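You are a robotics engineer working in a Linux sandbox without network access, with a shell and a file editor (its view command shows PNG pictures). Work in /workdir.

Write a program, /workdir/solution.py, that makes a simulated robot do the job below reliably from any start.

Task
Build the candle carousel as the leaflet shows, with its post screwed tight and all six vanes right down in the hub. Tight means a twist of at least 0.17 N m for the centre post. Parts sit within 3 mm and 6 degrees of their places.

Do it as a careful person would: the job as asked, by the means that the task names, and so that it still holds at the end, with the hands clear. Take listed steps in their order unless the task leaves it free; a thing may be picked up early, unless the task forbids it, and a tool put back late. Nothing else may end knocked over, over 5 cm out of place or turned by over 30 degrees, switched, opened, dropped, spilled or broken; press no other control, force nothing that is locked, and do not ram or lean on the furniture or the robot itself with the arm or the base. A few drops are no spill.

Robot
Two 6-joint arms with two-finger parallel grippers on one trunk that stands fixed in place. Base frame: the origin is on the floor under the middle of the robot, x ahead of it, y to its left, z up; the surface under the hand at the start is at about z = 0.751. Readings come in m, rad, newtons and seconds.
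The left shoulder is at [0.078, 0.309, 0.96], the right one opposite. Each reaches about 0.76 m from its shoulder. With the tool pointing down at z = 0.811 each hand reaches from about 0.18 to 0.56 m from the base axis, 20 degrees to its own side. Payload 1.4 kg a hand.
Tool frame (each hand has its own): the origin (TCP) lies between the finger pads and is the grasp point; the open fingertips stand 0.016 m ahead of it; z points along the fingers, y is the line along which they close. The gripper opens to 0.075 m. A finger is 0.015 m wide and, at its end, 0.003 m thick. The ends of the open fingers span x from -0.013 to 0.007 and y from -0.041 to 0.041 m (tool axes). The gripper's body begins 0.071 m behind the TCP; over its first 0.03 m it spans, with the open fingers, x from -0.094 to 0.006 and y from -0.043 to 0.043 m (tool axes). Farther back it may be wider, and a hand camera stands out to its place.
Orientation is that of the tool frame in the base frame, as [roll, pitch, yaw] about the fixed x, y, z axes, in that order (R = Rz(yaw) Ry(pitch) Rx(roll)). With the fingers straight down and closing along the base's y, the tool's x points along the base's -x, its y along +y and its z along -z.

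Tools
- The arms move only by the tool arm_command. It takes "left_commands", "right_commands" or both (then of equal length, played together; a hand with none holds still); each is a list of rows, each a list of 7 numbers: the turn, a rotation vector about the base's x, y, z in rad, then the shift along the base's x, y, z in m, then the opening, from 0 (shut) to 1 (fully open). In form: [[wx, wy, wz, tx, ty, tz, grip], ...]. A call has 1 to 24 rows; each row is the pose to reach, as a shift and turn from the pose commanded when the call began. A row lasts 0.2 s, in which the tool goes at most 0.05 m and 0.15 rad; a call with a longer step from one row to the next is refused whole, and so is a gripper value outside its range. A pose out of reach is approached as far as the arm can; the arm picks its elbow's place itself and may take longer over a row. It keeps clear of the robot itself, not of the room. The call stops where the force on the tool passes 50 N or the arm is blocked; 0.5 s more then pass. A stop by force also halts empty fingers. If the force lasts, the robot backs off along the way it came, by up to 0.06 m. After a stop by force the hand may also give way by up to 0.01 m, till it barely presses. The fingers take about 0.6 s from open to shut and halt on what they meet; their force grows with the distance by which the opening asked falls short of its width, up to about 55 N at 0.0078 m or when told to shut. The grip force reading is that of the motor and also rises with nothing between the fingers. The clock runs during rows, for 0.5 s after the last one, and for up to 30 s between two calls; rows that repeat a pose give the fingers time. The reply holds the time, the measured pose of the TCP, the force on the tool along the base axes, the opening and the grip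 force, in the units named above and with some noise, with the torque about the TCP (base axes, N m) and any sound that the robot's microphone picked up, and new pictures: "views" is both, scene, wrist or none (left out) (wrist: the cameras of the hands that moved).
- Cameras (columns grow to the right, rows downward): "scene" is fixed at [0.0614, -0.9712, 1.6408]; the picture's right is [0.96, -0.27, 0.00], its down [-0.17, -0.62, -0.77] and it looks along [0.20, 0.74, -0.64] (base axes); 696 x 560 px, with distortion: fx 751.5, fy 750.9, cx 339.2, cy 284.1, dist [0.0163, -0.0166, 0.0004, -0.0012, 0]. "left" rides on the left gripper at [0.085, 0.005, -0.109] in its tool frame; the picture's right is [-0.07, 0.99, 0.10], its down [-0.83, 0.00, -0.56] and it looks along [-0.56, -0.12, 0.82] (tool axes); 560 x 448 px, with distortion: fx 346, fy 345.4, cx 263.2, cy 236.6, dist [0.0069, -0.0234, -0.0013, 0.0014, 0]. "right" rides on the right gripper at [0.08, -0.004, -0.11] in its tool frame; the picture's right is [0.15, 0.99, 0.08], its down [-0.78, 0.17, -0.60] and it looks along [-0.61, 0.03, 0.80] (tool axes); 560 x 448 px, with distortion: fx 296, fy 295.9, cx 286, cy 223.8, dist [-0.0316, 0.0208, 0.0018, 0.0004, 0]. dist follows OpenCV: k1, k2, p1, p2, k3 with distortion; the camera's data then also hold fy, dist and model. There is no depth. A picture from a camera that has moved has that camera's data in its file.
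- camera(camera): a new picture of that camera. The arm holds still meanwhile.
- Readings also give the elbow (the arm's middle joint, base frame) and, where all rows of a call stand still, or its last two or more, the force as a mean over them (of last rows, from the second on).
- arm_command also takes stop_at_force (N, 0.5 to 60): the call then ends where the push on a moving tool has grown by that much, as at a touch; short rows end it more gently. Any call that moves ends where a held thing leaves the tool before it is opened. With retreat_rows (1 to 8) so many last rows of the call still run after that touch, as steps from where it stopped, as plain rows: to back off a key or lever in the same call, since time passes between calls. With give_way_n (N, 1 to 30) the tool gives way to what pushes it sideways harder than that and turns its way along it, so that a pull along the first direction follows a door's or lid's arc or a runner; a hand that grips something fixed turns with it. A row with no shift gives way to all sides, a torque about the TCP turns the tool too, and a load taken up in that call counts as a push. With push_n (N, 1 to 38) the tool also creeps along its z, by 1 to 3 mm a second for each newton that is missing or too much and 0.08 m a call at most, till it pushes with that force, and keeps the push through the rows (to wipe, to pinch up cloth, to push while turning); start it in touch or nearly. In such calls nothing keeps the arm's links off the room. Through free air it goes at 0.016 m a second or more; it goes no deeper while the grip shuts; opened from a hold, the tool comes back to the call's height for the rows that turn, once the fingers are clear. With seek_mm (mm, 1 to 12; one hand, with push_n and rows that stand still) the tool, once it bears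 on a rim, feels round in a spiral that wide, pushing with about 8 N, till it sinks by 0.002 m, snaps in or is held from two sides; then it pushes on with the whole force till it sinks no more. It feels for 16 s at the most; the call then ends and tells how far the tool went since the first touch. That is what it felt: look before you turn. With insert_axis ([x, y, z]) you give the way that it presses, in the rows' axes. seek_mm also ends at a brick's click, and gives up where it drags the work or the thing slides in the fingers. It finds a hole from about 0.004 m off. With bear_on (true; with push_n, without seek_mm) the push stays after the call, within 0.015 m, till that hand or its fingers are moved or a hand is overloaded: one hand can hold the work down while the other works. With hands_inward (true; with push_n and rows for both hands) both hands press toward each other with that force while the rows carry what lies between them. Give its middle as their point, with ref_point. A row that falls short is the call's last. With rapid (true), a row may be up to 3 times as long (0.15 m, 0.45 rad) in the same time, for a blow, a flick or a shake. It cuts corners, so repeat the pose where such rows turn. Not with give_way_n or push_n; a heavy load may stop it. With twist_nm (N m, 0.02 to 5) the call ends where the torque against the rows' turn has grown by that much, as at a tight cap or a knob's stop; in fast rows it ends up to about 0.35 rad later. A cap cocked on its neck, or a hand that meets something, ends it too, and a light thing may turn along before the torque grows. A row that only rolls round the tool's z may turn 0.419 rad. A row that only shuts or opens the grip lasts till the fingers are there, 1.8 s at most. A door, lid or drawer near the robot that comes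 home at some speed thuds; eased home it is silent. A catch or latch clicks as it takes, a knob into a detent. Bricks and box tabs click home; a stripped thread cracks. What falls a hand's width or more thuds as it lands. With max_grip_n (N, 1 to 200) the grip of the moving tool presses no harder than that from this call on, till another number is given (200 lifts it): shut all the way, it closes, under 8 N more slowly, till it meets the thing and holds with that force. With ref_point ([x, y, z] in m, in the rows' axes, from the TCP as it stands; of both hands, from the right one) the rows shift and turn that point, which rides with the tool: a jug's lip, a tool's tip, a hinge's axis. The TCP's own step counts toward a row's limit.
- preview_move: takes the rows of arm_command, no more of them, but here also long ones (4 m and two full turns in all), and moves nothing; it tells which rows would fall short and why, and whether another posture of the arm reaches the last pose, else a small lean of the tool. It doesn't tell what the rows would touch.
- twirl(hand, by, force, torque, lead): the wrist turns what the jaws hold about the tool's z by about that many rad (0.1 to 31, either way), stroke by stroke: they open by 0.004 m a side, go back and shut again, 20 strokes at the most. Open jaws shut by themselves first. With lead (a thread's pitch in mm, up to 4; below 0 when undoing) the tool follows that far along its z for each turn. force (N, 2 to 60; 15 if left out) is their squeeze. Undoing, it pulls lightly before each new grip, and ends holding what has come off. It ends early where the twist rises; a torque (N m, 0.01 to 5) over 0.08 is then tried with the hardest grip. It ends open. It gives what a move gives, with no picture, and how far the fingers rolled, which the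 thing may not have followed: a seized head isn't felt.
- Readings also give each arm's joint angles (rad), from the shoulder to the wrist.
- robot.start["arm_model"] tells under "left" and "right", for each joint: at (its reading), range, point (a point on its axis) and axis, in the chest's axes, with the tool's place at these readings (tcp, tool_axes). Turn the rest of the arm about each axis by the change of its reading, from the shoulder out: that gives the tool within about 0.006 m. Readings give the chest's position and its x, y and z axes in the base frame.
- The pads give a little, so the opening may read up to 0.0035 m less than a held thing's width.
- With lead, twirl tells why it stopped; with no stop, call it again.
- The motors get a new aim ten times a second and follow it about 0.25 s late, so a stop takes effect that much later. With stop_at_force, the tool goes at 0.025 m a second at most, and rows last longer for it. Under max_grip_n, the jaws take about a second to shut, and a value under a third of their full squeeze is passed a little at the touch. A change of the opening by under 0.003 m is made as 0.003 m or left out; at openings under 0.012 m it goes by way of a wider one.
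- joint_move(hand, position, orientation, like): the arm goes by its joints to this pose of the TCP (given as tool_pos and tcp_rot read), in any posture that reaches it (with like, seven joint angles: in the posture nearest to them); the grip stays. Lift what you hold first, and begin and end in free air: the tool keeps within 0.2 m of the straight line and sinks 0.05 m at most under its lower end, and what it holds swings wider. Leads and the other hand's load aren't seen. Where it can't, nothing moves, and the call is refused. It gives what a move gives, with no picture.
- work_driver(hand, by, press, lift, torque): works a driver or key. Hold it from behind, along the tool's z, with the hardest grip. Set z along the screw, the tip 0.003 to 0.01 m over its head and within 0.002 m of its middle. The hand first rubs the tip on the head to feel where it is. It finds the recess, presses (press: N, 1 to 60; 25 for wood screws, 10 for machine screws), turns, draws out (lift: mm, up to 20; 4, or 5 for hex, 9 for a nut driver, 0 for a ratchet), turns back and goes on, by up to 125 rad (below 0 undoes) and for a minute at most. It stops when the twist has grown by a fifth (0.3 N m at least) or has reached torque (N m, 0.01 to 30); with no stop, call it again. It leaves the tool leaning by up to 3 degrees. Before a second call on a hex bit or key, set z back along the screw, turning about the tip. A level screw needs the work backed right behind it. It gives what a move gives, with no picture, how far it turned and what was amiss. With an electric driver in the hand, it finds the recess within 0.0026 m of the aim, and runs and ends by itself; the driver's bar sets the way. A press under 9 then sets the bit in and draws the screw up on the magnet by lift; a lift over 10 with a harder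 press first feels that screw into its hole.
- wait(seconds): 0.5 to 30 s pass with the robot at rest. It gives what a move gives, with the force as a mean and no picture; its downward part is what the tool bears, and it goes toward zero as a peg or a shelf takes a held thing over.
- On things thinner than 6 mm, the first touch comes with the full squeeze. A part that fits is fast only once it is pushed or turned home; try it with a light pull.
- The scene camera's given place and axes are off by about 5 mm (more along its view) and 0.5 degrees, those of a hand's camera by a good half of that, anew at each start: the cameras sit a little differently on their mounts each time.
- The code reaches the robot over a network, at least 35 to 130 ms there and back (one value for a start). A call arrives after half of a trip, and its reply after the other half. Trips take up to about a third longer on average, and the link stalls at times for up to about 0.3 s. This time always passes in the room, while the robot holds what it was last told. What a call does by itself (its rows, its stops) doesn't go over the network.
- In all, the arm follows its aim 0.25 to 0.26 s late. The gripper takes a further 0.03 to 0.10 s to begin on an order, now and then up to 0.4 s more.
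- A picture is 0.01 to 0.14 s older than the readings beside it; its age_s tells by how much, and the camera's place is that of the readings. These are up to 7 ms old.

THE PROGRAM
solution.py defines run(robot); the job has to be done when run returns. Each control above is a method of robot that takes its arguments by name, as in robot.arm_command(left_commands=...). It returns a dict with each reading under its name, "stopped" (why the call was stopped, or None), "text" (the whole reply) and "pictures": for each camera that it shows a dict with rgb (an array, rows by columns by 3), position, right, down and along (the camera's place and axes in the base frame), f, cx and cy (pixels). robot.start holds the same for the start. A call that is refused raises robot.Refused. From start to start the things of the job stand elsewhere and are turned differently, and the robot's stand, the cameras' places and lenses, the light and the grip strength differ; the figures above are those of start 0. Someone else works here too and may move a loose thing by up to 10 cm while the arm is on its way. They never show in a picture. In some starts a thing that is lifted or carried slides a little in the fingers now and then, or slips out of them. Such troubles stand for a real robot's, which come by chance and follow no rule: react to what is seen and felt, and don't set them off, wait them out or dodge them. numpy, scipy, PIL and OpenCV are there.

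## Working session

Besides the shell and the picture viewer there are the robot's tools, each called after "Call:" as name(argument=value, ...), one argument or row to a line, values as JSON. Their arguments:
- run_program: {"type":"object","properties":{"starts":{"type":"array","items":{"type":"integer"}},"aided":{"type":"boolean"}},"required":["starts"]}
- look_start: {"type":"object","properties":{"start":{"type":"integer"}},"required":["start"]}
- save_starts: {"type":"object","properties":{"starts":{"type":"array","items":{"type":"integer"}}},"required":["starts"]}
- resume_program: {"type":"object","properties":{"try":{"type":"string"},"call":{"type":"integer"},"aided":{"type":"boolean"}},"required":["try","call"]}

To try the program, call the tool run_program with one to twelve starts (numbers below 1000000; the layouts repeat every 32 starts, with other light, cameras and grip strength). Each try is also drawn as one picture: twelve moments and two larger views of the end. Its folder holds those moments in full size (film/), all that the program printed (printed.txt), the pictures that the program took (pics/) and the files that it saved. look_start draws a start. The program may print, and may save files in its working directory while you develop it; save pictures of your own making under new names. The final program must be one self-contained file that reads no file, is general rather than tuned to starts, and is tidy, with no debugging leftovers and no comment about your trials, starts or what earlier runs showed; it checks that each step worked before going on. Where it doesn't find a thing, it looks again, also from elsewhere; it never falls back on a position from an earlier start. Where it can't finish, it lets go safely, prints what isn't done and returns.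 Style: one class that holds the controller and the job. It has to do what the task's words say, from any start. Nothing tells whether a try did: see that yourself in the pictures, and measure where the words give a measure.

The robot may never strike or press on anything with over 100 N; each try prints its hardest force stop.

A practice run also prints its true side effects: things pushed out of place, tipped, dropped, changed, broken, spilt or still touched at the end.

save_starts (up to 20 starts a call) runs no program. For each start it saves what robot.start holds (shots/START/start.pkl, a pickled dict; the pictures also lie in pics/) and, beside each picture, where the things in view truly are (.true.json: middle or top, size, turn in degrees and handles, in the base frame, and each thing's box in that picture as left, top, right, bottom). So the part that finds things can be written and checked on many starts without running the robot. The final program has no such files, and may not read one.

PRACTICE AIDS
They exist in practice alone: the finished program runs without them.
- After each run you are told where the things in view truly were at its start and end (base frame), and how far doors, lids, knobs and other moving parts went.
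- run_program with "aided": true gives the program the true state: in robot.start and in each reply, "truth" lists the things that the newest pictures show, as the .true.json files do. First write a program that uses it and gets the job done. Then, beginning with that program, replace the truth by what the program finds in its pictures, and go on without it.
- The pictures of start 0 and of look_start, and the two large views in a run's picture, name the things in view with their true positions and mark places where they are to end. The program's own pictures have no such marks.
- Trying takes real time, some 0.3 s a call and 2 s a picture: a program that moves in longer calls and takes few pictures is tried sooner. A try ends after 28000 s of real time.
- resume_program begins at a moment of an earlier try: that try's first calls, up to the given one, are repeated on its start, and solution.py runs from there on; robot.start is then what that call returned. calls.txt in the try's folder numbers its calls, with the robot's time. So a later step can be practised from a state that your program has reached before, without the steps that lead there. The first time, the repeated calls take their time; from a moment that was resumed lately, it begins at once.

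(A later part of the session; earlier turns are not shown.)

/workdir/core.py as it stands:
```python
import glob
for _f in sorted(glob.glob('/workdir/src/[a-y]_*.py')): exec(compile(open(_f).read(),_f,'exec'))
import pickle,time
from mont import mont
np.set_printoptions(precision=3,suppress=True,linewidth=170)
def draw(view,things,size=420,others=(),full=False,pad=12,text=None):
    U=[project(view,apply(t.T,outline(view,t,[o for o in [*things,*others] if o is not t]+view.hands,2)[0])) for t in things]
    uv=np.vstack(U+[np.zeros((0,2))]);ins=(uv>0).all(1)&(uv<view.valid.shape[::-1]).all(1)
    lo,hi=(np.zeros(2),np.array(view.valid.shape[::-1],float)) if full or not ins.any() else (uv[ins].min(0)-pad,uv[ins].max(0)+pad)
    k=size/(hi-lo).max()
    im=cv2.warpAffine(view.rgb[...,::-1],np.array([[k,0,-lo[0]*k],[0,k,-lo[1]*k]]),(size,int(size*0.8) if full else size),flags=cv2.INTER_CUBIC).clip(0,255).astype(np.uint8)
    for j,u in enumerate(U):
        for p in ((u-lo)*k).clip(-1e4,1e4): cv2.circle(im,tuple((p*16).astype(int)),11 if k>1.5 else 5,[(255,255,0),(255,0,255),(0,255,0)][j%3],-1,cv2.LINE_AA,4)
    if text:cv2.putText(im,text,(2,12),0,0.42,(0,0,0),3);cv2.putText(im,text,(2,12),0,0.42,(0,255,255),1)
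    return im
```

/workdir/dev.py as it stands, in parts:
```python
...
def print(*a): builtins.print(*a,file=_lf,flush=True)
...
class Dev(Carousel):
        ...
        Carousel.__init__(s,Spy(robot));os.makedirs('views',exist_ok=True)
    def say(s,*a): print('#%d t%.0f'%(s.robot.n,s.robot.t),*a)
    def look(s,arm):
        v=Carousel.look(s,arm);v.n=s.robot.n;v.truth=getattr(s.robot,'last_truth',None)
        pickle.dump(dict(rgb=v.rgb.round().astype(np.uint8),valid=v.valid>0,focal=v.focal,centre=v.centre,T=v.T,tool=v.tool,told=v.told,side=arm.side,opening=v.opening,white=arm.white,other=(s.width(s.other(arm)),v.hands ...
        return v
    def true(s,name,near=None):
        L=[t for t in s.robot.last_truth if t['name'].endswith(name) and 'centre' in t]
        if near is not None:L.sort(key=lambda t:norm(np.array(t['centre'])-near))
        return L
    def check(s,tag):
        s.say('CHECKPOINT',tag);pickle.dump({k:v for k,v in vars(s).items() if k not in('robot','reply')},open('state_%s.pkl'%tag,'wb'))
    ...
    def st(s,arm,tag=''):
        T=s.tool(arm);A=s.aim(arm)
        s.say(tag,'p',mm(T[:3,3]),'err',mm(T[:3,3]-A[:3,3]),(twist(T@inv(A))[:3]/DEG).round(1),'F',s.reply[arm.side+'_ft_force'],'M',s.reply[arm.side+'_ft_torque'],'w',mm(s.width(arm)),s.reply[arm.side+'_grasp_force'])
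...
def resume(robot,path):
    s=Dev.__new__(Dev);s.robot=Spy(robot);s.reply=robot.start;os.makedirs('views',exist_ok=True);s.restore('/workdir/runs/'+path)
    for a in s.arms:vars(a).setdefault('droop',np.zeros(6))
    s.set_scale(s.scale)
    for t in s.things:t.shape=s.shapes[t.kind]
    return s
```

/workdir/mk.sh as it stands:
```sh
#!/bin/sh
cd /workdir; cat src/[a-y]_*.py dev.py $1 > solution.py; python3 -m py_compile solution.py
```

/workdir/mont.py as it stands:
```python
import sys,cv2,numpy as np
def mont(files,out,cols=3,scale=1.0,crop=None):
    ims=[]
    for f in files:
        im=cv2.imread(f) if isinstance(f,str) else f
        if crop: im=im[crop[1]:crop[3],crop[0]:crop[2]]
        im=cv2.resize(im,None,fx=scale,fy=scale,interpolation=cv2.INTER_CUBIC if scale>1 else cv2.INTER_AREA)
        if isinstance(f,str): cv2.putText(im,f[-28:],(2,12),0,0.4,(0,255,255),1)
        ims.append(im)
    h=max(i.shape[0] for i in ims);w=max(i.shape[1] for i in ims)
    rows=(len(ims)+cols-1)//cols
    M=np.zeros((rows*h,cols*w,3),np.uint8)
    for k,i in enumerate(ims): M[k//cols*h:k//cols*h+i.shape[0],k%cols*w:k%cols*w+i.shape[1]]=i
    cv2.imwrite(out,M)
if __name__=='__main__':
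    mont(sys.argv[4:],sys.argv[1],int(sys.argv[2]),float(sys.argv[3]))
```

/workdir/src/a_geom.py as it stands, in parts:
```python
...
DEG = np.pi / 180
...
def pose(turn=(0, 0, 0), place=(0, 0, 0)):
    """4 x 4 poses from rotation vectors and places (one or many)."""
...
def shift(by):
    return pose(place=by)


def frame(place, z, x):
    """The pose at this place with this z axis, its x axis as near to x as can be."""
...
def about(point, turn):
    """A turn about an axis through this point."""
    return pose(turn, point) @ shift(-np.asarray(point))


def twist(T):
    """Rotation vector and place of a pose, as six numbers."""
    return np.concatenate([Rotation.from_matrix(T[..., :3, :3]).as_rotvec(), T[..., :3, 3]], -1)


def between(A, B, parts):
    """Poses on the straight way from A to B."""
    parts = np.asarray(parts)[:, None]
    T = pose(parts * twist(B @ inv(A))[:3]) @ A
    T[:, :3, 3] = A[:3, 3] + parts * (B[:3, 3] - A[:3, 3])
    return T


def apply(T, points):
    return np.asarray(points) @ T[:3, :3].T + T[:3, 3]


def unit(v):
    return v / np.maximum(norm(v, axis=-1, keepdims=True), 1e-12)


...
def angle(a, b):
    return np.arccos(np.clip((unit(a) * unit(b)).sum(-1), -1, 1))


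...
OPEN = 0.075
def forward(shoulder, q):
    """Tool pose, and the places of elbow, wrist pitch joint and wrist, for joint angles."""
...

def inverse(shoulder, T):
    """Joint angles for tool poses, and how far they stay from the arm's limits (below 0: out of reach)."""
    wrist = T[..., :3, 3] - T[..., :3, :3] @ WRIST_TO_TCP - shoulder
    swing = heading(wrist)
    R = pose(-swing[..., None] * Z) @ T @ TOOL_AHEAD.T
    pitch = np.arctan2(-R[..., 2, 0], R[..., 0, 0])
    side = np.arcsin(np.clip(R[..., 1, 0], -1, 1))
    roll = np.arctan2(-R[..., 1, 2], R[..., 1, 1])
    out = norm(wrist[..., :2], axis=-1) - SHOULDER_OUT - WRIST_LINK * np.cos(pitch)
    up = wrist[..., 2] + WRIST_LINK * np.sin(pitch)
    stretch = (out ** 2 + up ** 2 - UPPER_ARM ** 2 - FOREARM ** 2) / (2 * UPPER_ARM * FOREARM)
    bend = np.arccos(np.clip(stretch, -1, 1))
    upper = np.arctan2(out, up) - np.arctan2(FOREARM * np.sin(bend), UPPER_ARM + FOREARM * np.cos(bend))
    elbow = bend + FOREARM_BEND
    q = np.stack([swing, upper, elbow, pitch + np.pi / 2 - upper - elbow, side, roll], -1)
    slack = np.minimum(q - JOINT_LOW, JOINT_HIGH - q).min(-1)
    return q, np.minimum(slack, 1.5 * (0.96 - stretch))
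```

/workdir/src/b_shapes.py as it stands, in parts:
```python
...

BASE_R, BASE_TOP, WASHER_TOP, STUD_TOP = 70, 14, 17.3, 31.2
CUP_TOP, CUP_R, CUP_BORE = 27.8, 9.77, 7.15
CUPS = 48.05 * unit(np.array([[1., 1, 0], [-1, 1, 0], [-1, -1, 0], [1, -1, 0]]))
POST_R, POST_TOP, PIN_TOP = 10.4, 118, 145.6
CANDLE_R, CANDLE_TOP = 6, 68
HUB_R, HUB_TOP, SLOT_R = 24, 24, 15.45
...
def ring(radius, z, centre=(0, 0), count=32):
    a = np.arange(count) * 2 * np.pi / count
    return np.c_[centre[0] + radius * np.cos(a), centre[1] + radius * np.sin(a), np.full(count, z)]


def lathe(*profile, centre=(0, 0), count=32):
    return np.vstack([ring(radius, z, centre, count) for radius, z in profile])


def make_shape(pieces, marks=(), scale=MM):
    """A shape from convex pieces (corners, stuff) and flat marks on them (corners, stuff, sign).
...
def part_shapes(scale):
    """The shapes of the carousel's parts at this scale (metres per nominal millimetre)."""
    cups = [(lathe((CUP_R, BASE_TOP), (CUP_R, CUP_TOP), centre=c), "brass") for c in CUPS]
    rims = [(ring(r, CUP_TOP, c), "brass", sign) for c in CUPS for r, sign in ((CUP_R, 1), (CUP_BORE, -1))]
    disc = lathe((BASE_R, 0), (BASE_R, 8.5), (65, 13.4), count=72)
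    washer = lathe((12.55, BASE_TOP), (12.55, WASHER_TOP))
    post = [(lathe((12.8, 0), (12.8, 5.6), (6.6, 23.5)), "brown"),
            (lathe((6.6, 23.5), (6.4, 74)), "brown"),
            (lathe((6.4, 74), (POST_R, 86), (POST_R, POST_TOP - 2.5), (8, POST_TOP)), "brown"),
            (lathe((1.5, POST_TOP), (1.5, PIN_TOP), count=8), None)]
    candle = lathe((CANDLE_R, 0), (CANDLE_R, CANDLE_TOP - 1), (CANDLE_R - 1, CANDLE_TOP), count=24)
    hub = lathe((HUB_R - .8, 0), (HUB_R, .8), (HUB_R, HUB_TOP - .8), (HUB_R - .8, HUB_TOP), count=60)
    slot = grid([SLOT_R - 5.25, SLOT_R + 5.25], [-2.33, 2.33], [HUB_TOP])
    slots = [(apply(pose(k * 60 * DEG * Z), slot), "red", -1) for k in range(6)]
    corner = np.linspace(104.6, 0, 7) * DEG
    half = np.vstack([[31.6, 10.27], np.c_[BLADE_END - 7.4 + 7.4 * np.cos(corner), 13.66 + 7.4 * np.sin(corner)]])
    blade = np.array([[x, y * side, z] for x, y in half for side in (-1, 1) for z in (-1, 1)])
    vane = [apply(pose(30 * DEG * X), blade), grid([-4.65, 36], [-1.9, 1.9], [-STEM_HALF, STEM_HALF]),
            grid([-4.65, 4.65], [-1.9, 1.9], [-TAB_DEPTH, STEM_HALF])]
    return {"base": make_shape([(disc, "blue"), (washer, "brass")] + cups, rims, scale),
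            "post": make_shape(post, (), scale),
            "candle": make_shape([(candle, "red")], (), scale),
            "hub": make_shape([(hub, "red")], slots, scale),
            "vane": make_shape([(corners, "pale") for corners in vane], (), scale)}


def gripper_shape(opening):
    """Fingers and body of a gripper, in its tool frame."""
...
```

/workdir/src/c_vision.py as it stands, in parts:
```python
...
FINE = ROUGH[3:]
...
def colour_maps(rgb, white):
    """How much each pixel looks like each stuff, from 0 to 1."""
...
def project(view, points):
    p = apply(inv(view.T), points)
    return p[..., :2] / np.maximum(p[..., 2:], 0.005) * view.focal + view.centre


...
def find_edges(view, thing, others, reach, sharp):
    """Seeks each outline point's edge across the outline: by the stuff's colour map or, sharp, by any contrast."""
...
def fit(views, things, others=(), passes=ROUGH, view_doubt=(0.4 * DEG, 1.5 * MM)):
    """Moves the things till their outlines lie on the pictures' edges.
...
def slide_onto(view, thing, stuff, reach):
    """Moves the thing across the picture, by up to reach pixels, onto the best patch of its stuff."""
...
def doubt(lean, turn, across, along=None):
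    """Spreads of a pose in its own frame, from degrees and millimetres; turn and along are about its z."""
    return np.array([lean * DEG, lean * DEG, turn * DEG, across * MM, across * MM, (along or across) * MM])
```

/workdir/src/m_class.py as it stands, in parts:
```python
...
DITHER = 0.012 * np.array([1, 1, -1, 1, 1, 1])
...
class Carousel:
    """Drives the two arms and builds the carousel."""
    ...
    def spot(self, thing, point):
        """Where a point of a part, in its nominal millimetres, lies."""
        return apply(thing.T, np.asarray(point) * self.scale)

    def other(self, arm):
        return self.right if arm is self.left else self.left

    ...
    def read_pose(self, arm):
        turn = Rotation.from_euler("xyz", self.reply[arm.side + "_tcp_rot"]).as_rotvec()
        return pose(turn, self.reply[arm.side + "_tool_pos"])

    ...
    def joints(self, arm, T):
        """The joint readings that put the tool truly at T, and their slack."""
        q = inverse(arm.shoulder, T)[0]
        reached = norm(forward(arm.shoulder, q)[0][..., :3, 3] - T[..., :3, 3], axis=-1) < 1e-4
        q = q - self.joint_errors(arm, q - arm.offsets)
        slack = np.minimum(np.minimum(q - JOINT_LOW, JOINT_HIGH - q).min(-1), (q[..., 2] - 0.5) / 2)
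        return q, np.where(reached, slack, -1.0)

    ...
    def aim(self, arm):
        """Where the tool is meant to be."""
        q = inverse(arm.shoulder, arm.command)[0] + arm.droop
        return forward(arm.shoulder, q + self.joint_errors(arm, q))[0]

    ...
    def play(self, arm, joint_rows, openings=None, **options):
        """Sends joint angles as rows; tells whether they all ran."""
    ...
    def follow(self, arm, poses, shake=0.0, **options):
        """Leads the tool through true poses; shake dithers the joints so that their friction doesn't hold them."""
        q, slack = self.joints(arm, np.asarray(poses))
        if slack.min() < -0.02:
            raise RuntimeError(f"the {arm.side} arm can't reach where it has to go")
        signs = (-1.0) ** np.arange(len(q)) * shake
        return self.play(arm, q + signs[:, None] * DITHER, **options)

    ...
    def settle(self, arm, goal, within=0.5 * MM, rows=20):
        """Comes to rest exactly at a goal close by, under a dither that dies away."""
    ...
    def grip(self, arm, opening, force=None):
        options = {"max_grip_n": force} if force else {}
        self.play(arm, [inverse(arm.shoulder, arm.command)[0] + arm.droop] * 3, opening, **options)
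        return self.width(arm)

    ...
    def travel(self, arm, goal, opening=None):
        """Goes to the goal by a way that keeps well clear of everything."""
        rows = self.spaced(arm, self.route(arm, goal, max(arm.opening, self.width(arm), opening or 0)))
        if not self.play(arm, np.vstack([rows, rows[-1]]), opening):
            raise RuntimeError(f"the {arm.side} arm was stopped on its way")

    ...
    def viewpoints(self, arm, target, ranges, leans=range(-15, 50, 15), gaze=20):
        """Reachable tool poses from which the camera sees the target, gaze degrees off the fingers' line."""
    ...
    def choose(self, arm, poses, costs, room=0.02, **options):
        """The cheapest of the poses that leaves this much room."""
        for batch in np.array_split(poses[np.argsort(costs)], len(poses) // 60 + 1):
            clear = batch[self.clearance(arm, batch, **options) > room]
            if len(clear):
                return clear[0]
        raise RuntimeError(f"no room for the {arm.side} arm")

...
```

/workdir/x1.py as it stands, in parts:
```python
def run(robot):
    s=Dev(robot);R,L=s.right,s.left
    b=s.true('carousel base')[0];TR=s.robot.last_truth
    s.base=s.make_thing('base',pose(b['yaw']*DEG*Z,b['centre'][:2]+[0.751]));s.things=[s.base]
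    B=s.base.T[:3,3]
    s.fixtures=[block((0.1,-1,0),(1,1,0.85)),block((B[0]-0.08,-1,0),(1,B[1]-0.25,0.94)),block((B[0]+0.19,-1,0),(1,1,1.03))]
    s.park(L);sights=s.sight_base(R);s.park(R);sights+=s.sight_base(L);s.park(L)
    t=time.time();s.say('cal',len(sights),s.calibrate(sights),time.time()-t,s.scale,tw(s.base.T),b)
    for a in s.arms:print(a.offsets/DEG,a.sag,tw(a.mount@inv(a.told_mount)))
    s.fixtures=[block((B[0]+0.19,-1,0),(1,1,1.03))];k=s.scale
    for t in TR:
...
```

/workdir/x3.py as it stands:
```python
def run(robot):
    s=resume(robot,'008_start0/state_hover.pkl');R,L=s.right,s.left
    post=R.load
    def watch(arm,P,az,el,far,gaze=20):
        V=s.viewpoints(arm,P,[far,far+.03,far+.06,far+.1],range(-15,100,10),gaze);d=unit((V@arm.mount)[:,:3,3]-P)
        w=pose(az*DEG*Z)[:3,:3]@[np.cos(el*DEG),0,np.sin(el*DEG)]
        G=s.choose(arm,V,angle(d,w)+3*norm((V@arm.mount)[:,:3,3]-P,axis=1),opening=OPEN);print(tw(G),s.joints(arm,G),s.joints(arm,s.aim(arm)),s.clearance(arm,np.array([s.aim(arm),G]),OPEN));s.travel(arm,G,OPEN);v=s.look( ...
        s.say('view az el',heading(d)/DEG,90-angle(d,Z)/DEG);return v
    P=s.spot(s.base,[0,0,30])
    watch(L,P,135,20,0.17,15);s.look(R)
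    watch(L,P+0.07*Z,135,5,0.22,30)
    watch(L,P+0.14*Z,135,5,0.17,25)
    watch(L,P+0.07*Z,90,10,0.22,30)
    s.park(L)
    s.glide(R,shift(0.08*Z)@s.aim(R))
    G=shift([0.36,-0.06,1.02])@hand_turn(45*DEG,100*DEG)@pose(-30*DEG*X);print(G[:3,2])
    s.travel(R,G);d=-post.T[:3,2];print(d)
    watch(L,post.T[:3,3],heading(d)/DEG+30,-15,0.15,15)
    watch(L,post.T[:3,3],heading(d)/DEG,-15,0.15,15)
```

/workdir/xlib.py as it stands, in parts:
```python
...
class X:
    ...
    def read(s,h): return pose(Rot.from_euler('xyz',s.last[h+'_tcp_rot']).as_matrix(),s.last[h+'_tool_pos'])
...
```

View /workdir/v/a.png

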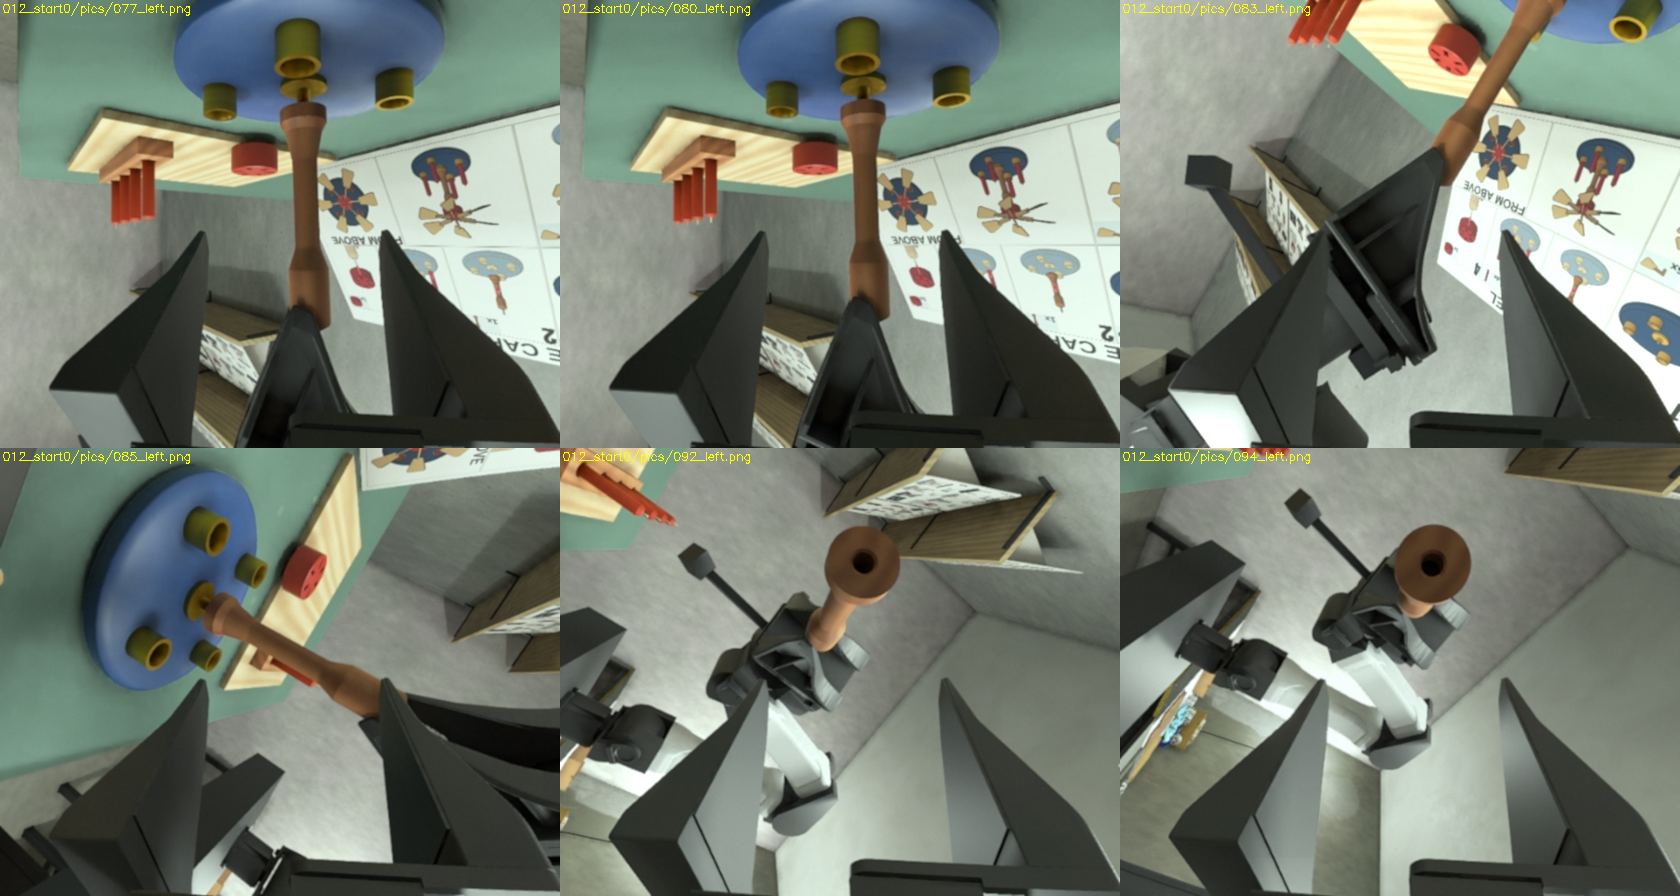

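```bash
cd /workdir && cat >> core.py <<'E'
def mm(v): return (np.asarray(v)*1e3).round(2)
def tw(T): t=twist(T);return '%s deg %s mm'%((t[:3]/DEG).round(1),mm(t[3:]))
def load(run,n):
    f=glob.glob('/workdir/runs/%s*/views/%03d.pkl'%(run,n))[0];d=pickle.load(open(f,'rb'));v=Record(**d);v.rgb=v.rgb.astype(np.float32);v.valid=v.valid.astype(np.float32);v.n=n
    v.maps=colour_maps(v.rgb,v.white);v.hands=[Record(shape=gripper_shape(v.opening),T=v.tool),Record(shape=gripper_shape(v.other[0]),T=v.other[1])];return v
def things(v,shapes=None):
    S=shapes or part_shapes(v.scale);return [Record(kind=k,shape=S[k],T=T,doubt=doubt(5,20,10)) for k,T in v.things]
def shape_fit(make,p0,cases,prior=2.0,it=4):
    """cases: (view,thing,others); linearised fit of shape parameters with per-case 6-dof slack"""
    p=np.array(p0,float)
    for _ in range(it):
        S=make(p);H=np.eye(len(p))/prior**2;g=(np.array(p0)-p)/prior**2;tot=[]
        for v,t,oth in cases:
            t.shape=S;fit([v],[t],oth,FINE);e=find_edges(v,t,oth,1.5,True)
            r=((e.pixels-project(v,apply(t.T,e.points)))*e.normals).sum(1)
            def sd(S,T):
                out=[]
                for it_ in S.pieces+S.marks:
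                    h=ConvexHull(project(v,apply(T,it_.corners))).equations;out.append((px@h[:,:2].T+h[:,2]).max(1))
                return np.array(out)
            px=project(v,apply(t.T,e.points));d0=sd(S,t.T);k=abs(d0).argmin(0);ar=np.arange(len(k))
            J=np.array([(d0-sd(make(p+0.05*np.eye(len(p))[i]),t.T))[k,ar]/0.05 for i in range(len(p))]).T
            K=np.array([(d0-sd(S,t.T@pose(*(1e-5*np.eye(6)[i]).reshape(2,3))))[k,ar]/1e-5 for i in range(6)]).T
            w=e.weight/(0.25+r**2)/3;A=inv(K.T@(K*w[:,None])+np.diag(t.doubt**-2.));B=J.T@(K*w[:,None])
            H+=J.T@(J*w[:,None])-B@A@B.T;g+=J.T@(w*r)-B@A@K.T@(w*r);tot.append(np.median(abs(r)))
        p=p+np.linalg.solve(H,g)
    print('p',p.round(2),'\nsd',np.sqrt(np.diag(inv(H))).round(2),'res',np.round(tot,2));return p
E
python3 - <<'E'
from core import *
V={n:load('012',n) for n in(2,3,5,7,9)}
def get(v):
    T=things(v);return [t for t in T if t.kind=='post'][0],T[0]
def rel(p,b): return mm(p.T[:3,3]-b.T[:3,3]),((p.T[:2,2]-b.T[:2,2])/DEG).round(2),(b.T[:2,2]/DEG).round(2),p.match,b.match
for ns in([3],[2],[9],[3,2],[3,5],[3,9],[3,2,9]):
    p,b=get(V[3]);b.doubt=doubt(.3,3,3);W=fit([V[n] for n in ns],[p,b]);print(ns,*rel(p,b))
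ims=[draw(w,[p],size=560,others=[b]) for w in W]
mont(ims,'v/a.png',3)
E
```

```text
[3] [-2.35 -1.91 37.12] [0.29 0.61] [ 0.15 -0.19] 0.8944723618090452 0.9281553398058252
[2] [-2.07  1.5  34.28] [-2.07  4.19] [0.41 0.05] 0.8755020080321285 0.755591054313099
[9] [-0.7   3.21 35.18] [0.89 5.32] [-0.39 -0.15] 0.8348214285714286 0.8566084788029925
[3, 2] [-0.65 -0.17 32.9 ] [0.8  1.34] [ 0.29 -0.23] 0.7586206896551724 0.8270742358078602
[3, 5] [-0.63 -0.24 32.86] [0.99 1.49] [ 0.26 -0.24] 0.7663551401869159 0.8408488063660478
[3, 9] [-0.44 -0.08 32.96] [1.04 1.36] [ 0.05 -0.27] 0.6923076923076923 0.8887206661619985
[3, 2, 9] [-0.53 -0.27 32.75] [1.03 1.48] [ 0.1  -0.26] 0.7592592592592593 0.8469022017409115
```

View /workdir/v/a.png

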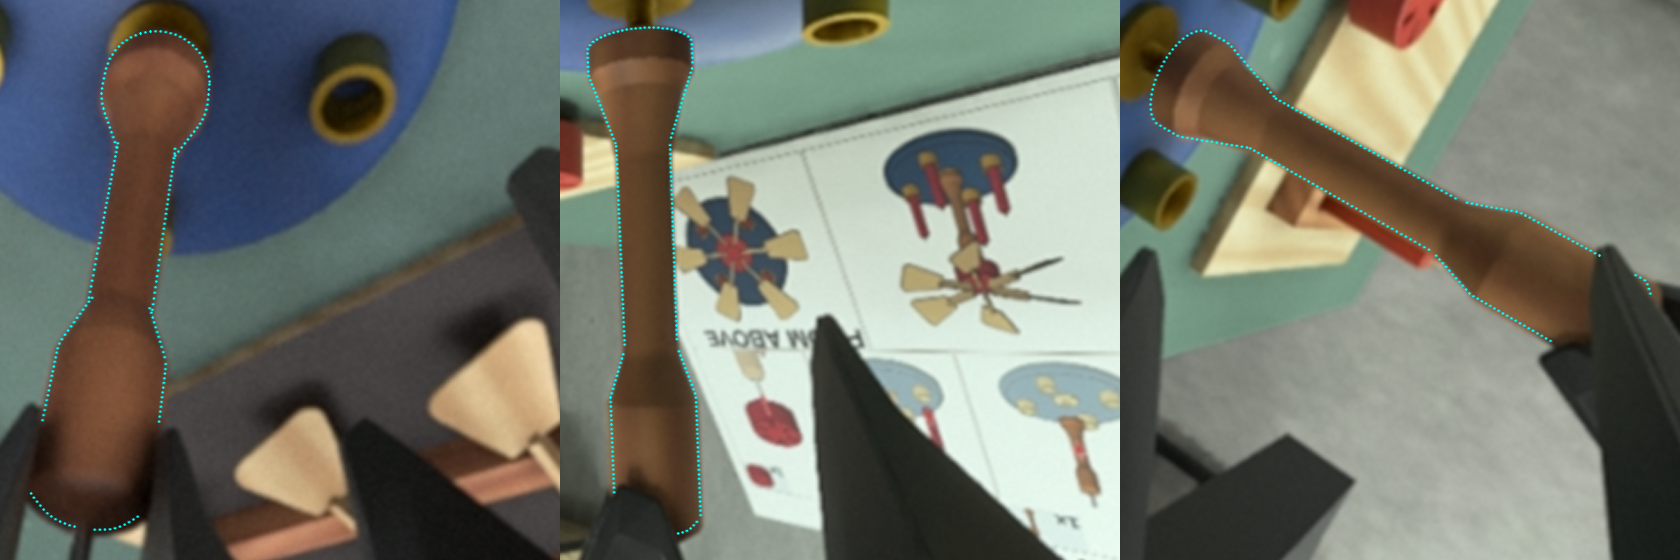

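```bash
cd /workdir && cat > f8.py <<'E'
from core import *
V={n:load('012',n) for n in(2,3,5,7,9,14,16)}
for n in(2,3,9):print([(t['centre'],t['foot_top_z'],t['tilt']) for t in V[n].truth if t['name']=='centre post'],mm(V[n].other[1][:3,3]))
for n in (43,46,50,53,55):V[n]=load('008',n)
k=1.12e-3;S=part_shapes(k)
def post(p):
    a,b,c,d,e,f,g,h,i,j,l,m=p
    return make_shape([(lathe((a,0),(a,b),(c,d)),'brown'),(lathe((c,d),(e,f)),'brown'),(lathe((e,f),(g,h)),'brown'),(lathe((g,h),(i,j),(i,l),(8,m)),'brown')],(),k)
cases=[]
for n in(2,3,5,7,9,43,46,50,53):
    T=things(V[n],S);p=[t for t in T if t.kind=='post'][0];slide_onto(V[n],p,'brown',20);fit([V[n]],[p],[T[0]]);cases.append((V[n],p,[T[0]]))
shape_fit(post,[12.8,5.6,10.5,9,6.6,23.5,6.4,74,10.4,86,115.5,118],cases)
ims=[draw(v,[p],size=400,others=o) for v,p,o in cases[:2]+cases[6:7]]
def base(p):
    R,a,b,c,d,e,wr,wt,cr,ct,cb,cd,bt=p;C=CUPS*cd/48.05
    return make_shape([(lathe((a,0),(70,b),(70,c),(d,e),count=72),'blue'),(lathe((wr,bt),(wr,wt)),'brass')]+[(lathe((cr,bt),(cr,ct),centre=c_),'brass') for c_ in C],[(ring(r,ct,c_),'brass',s_) for c_ in C for r,s_ in((cr,1),(cb,-1))],k)
cases=[]
for n in(2,3,5,9,53,55):
    T=things(V[n],S);p=[t for t in T if t.kind=='post'][0];fit([V[n]],[p,T[0]]);cases.append((V[n],T[0],[p]))
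shape_fit(base,[70,69.5,0.5,8.5,65,13.4,12.55,17.3,9.77,27.8,7.15,48.05,14],cases)
ims+=[draw(v,[p],size=400,others=o) for v,p,o in cases[:1]+cases[3:4]]
def cand(p): return make_shape([(lathe((p[0],0),(p[0],p[1]),(p[2],p[3]),count=24),'red')],(),k)
v=V[9];v=V[2];T=[t for t in things(v,S) if t.kind=='candle'];ims.append(draw(v,T,400));v=V[14];ims.append(draw(v,T,400));v=V[7];ims.append(draw(v,T,400))
mont(ims,'v/a.png',4)
E
python3 f8.py
```

```text
[([0.367, -0.009, 0.869], [0.787, 0.951], 2)] [363.71  -4.53 920.13]
[([0.367, -0.009, 0.869], [0.787, 0.951], 2)] [309.7   50.65 876.45]
[([0.367, -0.009, 0.869], [0.787, 0.951], 2)] [363.71  -4.53 920.13]
p [ 12.64   6.97  10.4   10.47   6.63  26.66   6.47  74.35  10.49  86.5  115.79 117.74] 
sd [0.08 0.32 0.26 0.89 0.05 0.46 0.05 0.42 0.07 0.44 0.47 0.51] res [0.09 0.18 0.11 0.09 0.48 0.09 0.08 0.09 0.19]
p [70.   69.58  0.69  9.38 65.03 13.81 12.85 17.6   9.74 28.63  7.15 48.09 14.06] 
sd [2.   0.32 0.45 0.4  0.38 0.46 0.05 0.39 0.02 0.37 0.05 0.05 0.37] res [0.22 0.16 0.26 0.23 0.16 0.15]
```

View /workdir/v/a.png

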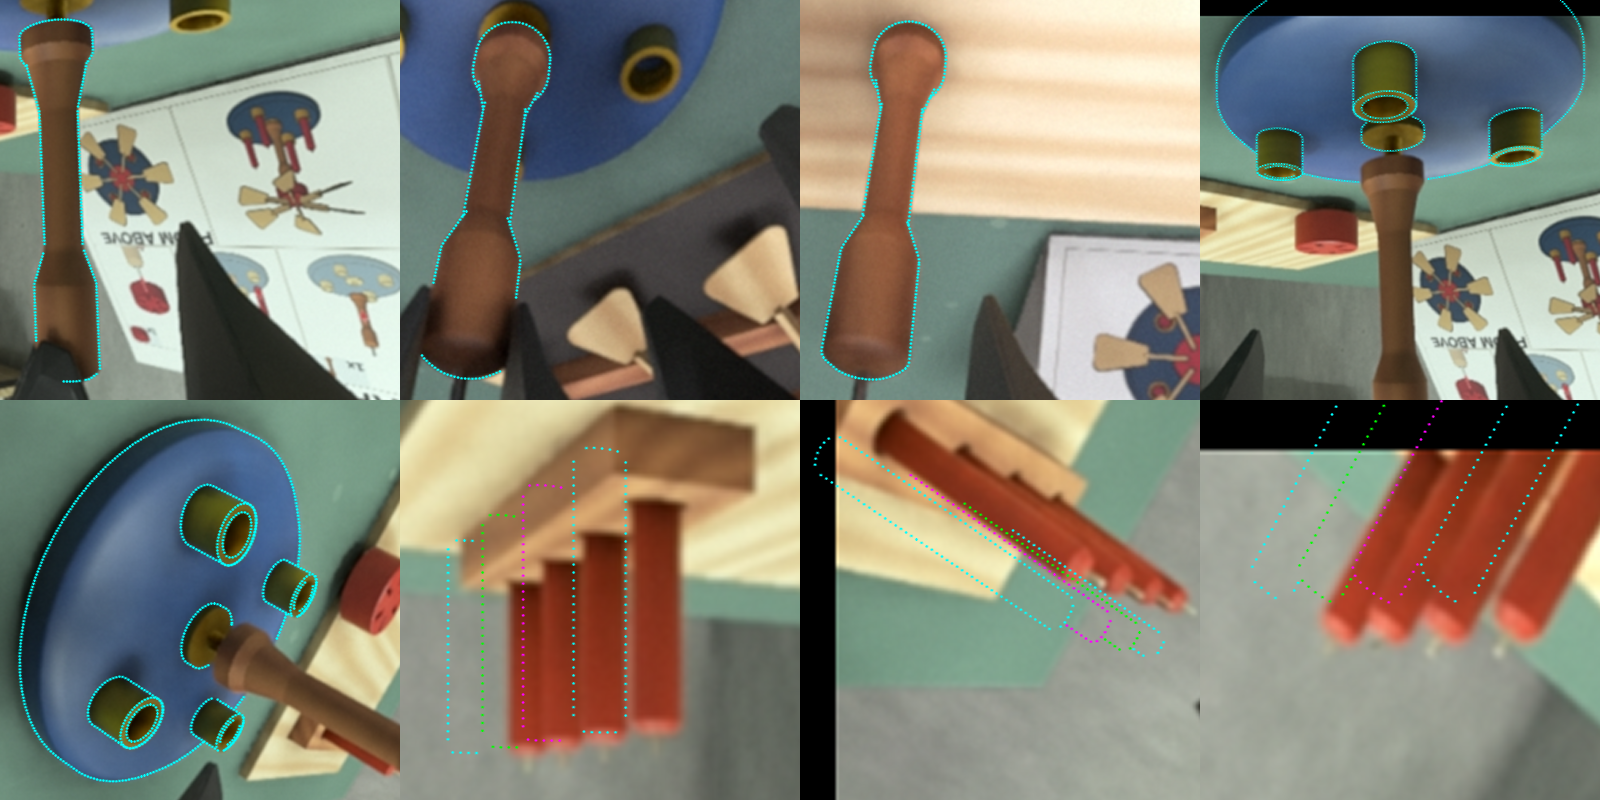

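```bash
cd /workdir && python3 - <<'E'
p='src/b_shapes.py';s=open(p).read()
s=s.replace("70, 14, 17.3, 31.2","70, 16.6, 20.1, 28.6").replace("27.8, 9.77, 7.15","31, 9.75, 7.15").replace("= 10.4, 118,","= 10.5, 118,").replace("CANDLE_TOP = 6, 68","CANDLE_TOP = 6, 70")
s=s.replace("lathe((BASE_R, 0), (BASE_R, 8.5), (65, 13.4), count=72)","lathe((BASE_R, 2.9), (BASE_R, 11.8), (65, 16.3), count=72)").replace("12.55","12.75")
s=s.replace('''[(lathe((12.8, 0), (12.8, 5.6), (6.6, 23.5)), "brown"),
            (lathe((6.6, 23.5), (6.4, 74)), "brown"),
            (lathe((6.4, 74), (POST_R, 86), (POST_R, POST_TOP - 2.5), (8, POST_TOP)), "brown"),''','''[(lathe((12.65, 0), (12.65, 7), (10.4, 10.5)), "brown"),
            (lathe((10.4, 10.5), (6.6, 26.6)), "brown"),
            (lathe((6.6, 26.6), (6.5, 74.3)), "brown"),
            (lathe((6.5, 74.3), (POST_R, 86.4), (POST_R, POST_TOP - 2.3), (8, POST_TOP)), "brown"),''')
s=s.replace("(CANDLE_R, CANDLE_TOP - 1), (CANDLE_R - 1, CANDLE_TOP)","(CANDLE_R, CANDLE_TOP - 3), (2, CANDLE_TOP)")
open(p,'w').write(s)
p='src/a_geom.py';s=open(p).read()
s=s.replace('''def inverse(shoulder, T):''','''def jacobian(shoulder, q):
    """Turn and shift of the tool for each joint's motion, one joint per row."""
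    T, moved = forward(shoulder, q)[0], forward(shoulder, q + 1e-5 * np.eye(6))[0]
    return np.c_[twist(moved @ inv(T))[:, :3], moved[:, :3, 3] - T[:3, 3]] / 1e-5


def inverse(shoulder, T):''')
open(p,'w').write(s)
p='dev.py';s=open(p).read()
s=s.replace("    def say(s,","""    def play(s,arm,*a,**k):
        r=Carousel.play(s,arm,*a,**k)
        if r:pickle.dump((arm.side,arm.shoulder,arm.command,s.read_pose(arm),s.reply[arm.side+'_ft_torque']+s.reply[arm.side+'_ft_force']),open('wr.pkl','ab'))
        return r
    def watch0(s,arm,P,az,el,far,gaze=20):
        V=s.viewpoints(arm,P,[far,far+.03,far+.06,far+.1],range(-15,100,10),gaze);d=unit((V@arm.mount)[:,:3,3]-P)
        w=pose(az*DEG*Z)[:3,:3]@[np.cos(el*DEG),0,np.sin(el*DEG)]
        s.travel(arm,s.choose(arm,V,angle(d,w)+3*norm((V@arm.mount)[:,:3,3]-P,axis=1),opening=OPEN),OPEN)
    def say(s,""")
open(p,'w').write(s)
E
cat > x2.py <<'E'
def run(robot):
    s=resume(robot,'008_start0/state_hover.pkl');R,L=s.right,s.left
    s.base.T=s.base.T@shift(-0.003*Z);s.table-=0.003
    post=R.load;K=np.array([80,80,80,10,10,10.])
    def goal(h): return frame(s.spot(s.base,[0,0,STUD_TOP])+h*Z,s.base.T[:3,2],post.T[:3,0])@inv(R.hold)
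    def rep(tag):
        s.st(R,tag);v=s.look(R);w=s.look(L);p=s.true('centre post')[0];b=s.true('carousel base')[0]
        post.doubt=doubt(3,1,3);s.base.doubt=doubt(.3,3,3);fit([v,w],[post,s.base]);R.hold=inv(v.tool)@post.T
        print('     post',p['centre'],p['yaw'],p['tilt'],p['foot_top_z'][0],'base',b['centre'],b['yaw'],'rel',mm(post.T[:3,3]-s.base.T[:3,3]),((post.T[:2,2]-s.base.T[:2,2])/DEG).round(1));return p['tilt']<10
    def push(poses,F,shake=0):
        q=s.joints(R,poses)[0];F=np.broadcast_to(F,len(q))
        s.play(R,np.array([a+jacobian(R.shoulder,a)@np.r_[0,0,0,0,0,-f]/K+(-1)**i*shake*DITHER for i,(a,f) in enumerate(zip(q,F))]))
    s.watch0(L,s.spot(s.base,[0,0,30]),100,20,0.2)
    rep('first');s.settle(R,goal(0.004));rep('hover');s.settle(R,goal(0.003));rep('hover')
    s.follow(R,between(s.aim(R),goal(-0.008),np.arange(1,25)/24),shake=0.4);rep('down')
    G=goal(post.T[2,3]-s.spot(s.base,[0,0,STUD_TOP])[2])
    push(np.array([G]*12),np.linspace(0,4,12),0.3);rep('push')
    P=s.base.T[:3,3]
    def arc(G,a,b): return about(P,np.linspace(a,b,int(abs(a-b)/7)+2)[1:,None]*DEG*Z)@G
    push(arc(G,0,-45),4);rep('turn')
    s.follow(R,arc(G,-45,-45));s.check('turned');s.grip(R,0.04);R.load=None
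    if not rep('open'):return
    for k in range(12):
        s.follow(R,arc(G,-45,45));s.grip(R,0,30)
        push(arc(G,45,-45),2);s.st(R,'  turned');s.follow(R,arc(G,-45,-45));s.grip(R,0.04)
        if not rep('stroke %d'%k):return
        s.check('s%d'%k)
E
./mk.sh x2.py
```

```text
(no output)
```

Call:
resume_program(
  try="008_start0",
  call=57,
  aided=true,
)

```text
start 0: the program ran to its end; ended at 278 s after 109 calls; force stops 0; side effects: the hand isn't clear of carousel post; picture: runs/013_start0/film.png
truly, at the start (base frame, m): carousel base middle [0.431, -0.03, 0.769], turned -178.0 degrees; thin red candle middle [0.345, -0.229, 0.808], turned 84.0 degrees; thin red candle middle [0.347, -0.281, 0.808], turned -5.0 degrees; thin red candle middle [0.349, -0.332, 0.808], turned -32.0 degrees; thin red candle middle [0.351, -0.384, 0.808], turned 1.0 degrees; vane hub middle [0.448, -0.176, 0.776], turned 145.0 degrees; wooden vane middle [0.27, 0.297, 0.764], turned -68.0 degrees; wooden vane middle [0.405, 0.321, 0.785], turned -86.0 degrees; wooden vane middle [0.542, 0.326, 0.764], turned 5.0 degrees; wooden vane middle [0.327, 0.183, 0.785], turned -86.0 degrees; wooden vane middle [0.415, 0.189, 0.785], turned -86.0 degrees; wooden vane middle [0.502, 0.196, 0.785], turned -86.0 degrees; centre post middle [0.493, -0.36, 0.844], turned -51.0 degrees; mould half middle [0.472, 0.507, 0.805], turned 126.0 degrees; vane board middle [0.41, 0.253, 0.768], turned -86.0 degrees; carousel post board middle [0.435, -0.303, 0.766], turned -88.0 degrees
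truly, at the end (base frame, m): carousel base middle [0.368, -0.011, 0.769], turned 165.0 degrees; thin red candle middle [0.345, -0.229, 0.808], turned 84.0 degrees; thin red candle middle [0.347, -0.281, 0.808], turned -5.0 degrees; thin red candle middle [0.349, -0.332, 0.808], turned -32.0 degrees; thin red candle middle [0.351, -0.384, 0.808], turned 1.0 degrees; vane hub middle [0.448, -0.176, 0.776], turned 145.0 degrees; wooden vane middle [0.27, 0.297, 0.764], turned -68.0 degrees; wooden vane middle [0.405, 0.321, 0.785], turned -86.0 degrees; wooden vane middle [0.542, 0.326, 0.764], turned 5.0 degrees; wooden vane middle [0.327, 0.183, 0.785], turned -86.0 degrees; wooden vane middle [0.415, 0.189, 0.785], turned -86.0 degrees; wooden vane middle [0.502, 0.196, 0.785], turned -86.0 degrees; centre post middle [0.368, -0.011, 0.856], turned -49.0 degrees; vane board middle [0.41, 0.253, 0.768], turned -86.0 degrees; carousel leaflet middle [0.686, -0.064, 0.884], turned -87.0 degrees; carousel post board middle [0.435, -0.303, 0.766], turned -88.0 degrees
```

```bash
cd /workdir && D=$(ls -d runs/* | tail -1); cat $D/out.txt | grep -v stroke | cut -c1-170
```

```text
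#1 t109 first p [363.8  -4.7 920.1] err [-1.3 -1.2 -1.9] [-0.4  0.4  0. ] F [0.9, -0.7, -0.2] M [0.01, 0.0, 0.0] w 23.2 25.9
     post [0.367, -0.009, 0.869] -2.0 2 0.787 base [0.366, -0.011, 0.769] -178.0 rel [-0.5  0.  36.4] [0.8 0.9]
#7 t129 hover p [362.2  -6.9 920.5] err [ 0.  -0.   0.1] [ 0. -0. -0.] F [0.3, 0.8, -1.0] M [0.02, 0.02, -0.04] w 23.2 25.9
     post [0.366, -0.011, 0.869] -2.0 1 0.788 base [0.366, -0.011, 0.769] -178.0 rel [-0.1 -0.1 36.5] [0.3 0.1]
#10 t135 hover p [362.   -7.2 918.8] err [ 0. -0. -0.] [0. 0. 0.] F [0.5, -0.6, -0.6] M [0.02, 0.02, -0.03] w 23.2 26.0
     post [0.366, -0.011, 0.868] -2.0 0 0.786 base [0.366, -0.011, 0.769] -178.0 rel [ 0.1  0.1 34.8] [0. 0.]
#13 t140 down p [363.5  -7.3 911.3] err [-0.4  2.3  2.6] [ 0.2  0.  -0. ] F [1.0, 0.6, 1.6] M [0.17, 0.18, 0.04] w 23.2 25.8
     post [0.367, -0.009, 0.86] -2.0 0 0.778 base [0.367, -0.01, 0.769] -177.0 rel [-0.2  0.5 27.1] [-0.2 -0.5]
#16 t144 push p [362.7  -7.3 910.6] err [ 4.9  7.8 12.2] [ 2.1 -1.6 -0. ] F [-0.5, 0.2, 3.1] M [0.13, 0.02, 0.04] w 23.2 25.7
     post [0.367, -0.01, 0.86] -2.0 0 0.778 base [0.367, -0.01, 0.769] -177.0 rel [-0.   0.3 27.2] [-0.2 -0.5]
#19 t146 turn p [358.7   0.5 910.4] err [ 4.7  4.7 11.7] [ 1.8 -1.5  0.5] F [-0.6, -0.3, 2.9] M [-0.03, -0.04, 0.02] w 23.2 25.7
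     post [0.367, -0.01, 0.86] -47.0 0 0.778 base [0.367, -0.01, 0.769] -177.0 rel [-0.2  0.1 26.6] [ 0.1 -0.2]
#22 t147 CHECKPOINT turned
#23 t148 open p [359.4   0.6 910.9] err [-1.1  0.3 -0.2] [ 0.1  0.  -0. ] F [0.1, -0.3, -0.5] M [0.01, 0.0, 0.02] w 40.3 0.0
     post [0.367, -0.01, 0.86] -47.0 0 0.778 base [0.367, -0.01, 0.769] -178.0 rel [-0.1  0.1 26.9] [-0.2 -0.2]
#28 t157   turned p [363.6   0.1 913.8] err [6.3 2.  8.9] [ 0.9 -2.1  0.3] F [-0.6, -1.1, 2.5] M [-0.23, 0.09, 0.04] w 23.2 26.7
     post [0.369, -0.011, 0.859] -137.0 0 0.778 base [0.369, -0.011, 0.769] 180.0 rel [-0.1  0.2 26.4] [-0.1 -0.2]
#32 t159 CHECKPOINT s0
#35 t168   turned p [363.7   0.3 913.5] err [6.4 2.2 8.6] [ 0.6 -1.9  0.3] F [-0.7, -0.7, 0.8] M [-0.23, 0.02, 0.07] w 23.2 26.2
     post [0.368, -0.011, 0.859] 133.0 0 0.778 base [0.368, -0.011, 0.769] 179.0 rel [-0.1  0.1 26.2] [-0.2 -0.1]
#39 t170 CHECKPOINT s1
#42 t178   turned p [363.8  -0.6 913.6] err [6.6 1.3 8.7] [ 0.6 -2.   0.3] F [-0.7, -2.0, 1.2] M [-0.2, 0.08, 0.06] w 23.0 26.2
     post [0.368, -0.012, 0.859] 43.0 0 0.777 base [0.368, -0.012, 0.769] 178.0 rel [-0.2  0.3 25.7] [-0.1 -0.4]
#46 t181 CHECKPOINT s2
#49 t189   turned p [364.2  -0.3 913.8] err [7.  1.6 8.9] [ 0.8 -2.1  0.4] F [-0.5, -1.1, 2.4] M [-0.24, -0.15, 0.05] w 23.0 26.2
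     post [0.367, -0.011, 0.858] -48.0 0 0.777 base [0.367, -0.011, 0.769] 177.0 rel [-0.1  0.3 25.3] [-0.2 -0.3]
#53 t191 CHECKPOINT s3
#56 t200   turned p [364.2  -0.3 913.9] err [6.9 1.6 9. ] [ 0.7 -2.2  0.5] F [0.2, -1.4, 1.2] M [-0.17, 0.12, 0.0] w 23.0 27.0
     post [0.368, -0.011, 0.858] -138.0 0 0.777 base [0.368, -0.011, 0.769] 176.0 rel [-0.1  0.3 25. ] [-0.2 -0.2]
#60 t202 CHECKPOINT s4
#63 t211   turned p [363.7  -1.4 913.2] err [6.4 0.5 8.3] [ 0.5 -2.   0.2] F [0.6, -0.1, 0.7] M [-0.16, 0.07, 0.03] w 23.0 26.9
     post [0.368, -0.012, 0.858] 132.0 0 0.776 base [0.368, -0.012, 0.769] 174.0 rel [-0.2  0.3 24.6] [-0.1 -0.4]
#67 t213 CHECKPOINT s5
#70 t222   turned p [363.6  -1.  913.6] err [6.4 0.9 8.7] [ 0.5 -2.1  0.5] F [1.4, 0.1, 2.4] M [-0.3, 0.06, 0.03] w 23.2 26.5
     post [0.366, -0.012, 0.857] 42.0 0 0.776 base [0.366, -0.012, 0.769] 173.0 rel [-0.2  0.4 24.4] [-0.1 -0.4]
#74 t224 CHECKPOINT s6
#77 t232   turned p [363.   -0.5 913.5] err [5.7 1.4 8.6] [ 0.6 -2.1  0.2] F [0.6, -1.4, 2.1] M [-0.2, 0.1, 0.02] w 23.0 26.7
     post [0.368, -0.011, 0.857] -49.0 0 0.776 base [0.368, -0.011, 0.769] 170.0 rel [-0.1  0.1 24. ] [-0.2 -0.2]
#81 t235 CHECKPOINT s7
#84 t243   turned p [363.5  -1.3 913.6] err [6.2 0.6 8.7] [ 0.5 -1.9  0.4] F [-1.0, -1.1, 0.2] M [-0.15, 0.08, 0.01] w 23.2 26.7
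     post [0.367, -0.012, 0.857] -139.0 0 0.775 base [0.367, -0.012, 0.769] 169.0 rel [-0.1  0.3 23.9] [-0.1 -0.4]
#88 t245 CHECKPOINT s8
#91 t254   turned p [364.   -1.2 913.6] err [6.8 0.7 8.7] [ 0.5 -2.3  0.5] F [0.4, -0.2, 2.0] M [-0.24, -0.01, 0.0] w 23.2 27.0
     post [0.367, -0.012, 0.856] 131.0 0 0.775 base [0.367, -0.012, 0.769] 168.0 rel [-0.1  0.3 23.6] [-0.2 -0.3]
#95 t256 CHECKPOINT s9
#98 t264   turned p [363.5  -0.4 913.4] err [6.3 1.5 8.5] [ 0.5 -2.   0.1] F [-0.6, -0.1, 1.0] M [-0.14, -0.15, 0.04] w 23.2 26.6
     post [0.367, -0.011, 0.856] 41.0 0 0.775 base [0.367, -0.011, 0.769] 166.0 rel [-0.2  0.3 23.4] [-0.1 -0.3]
#102 t266 CHECKPOINT s10
#105 t275   turned p [362.3  -0.  912.6] err [5.  1.9 7.7] [ 0.7 -1.9  0.6] F [-1.0, -2.4, 1.4] M [-0.09, -0.05, 0.03] w 23.0 26.8
     post [0.368, -0.011, 0.856] -49.0 0 0.774 base [0.368, -0.011, 0.769] 165.0 rel [ 0.  -0.  23.5] [-0.3 -0.1]
#109 t277 CHECKPOINT s11
```

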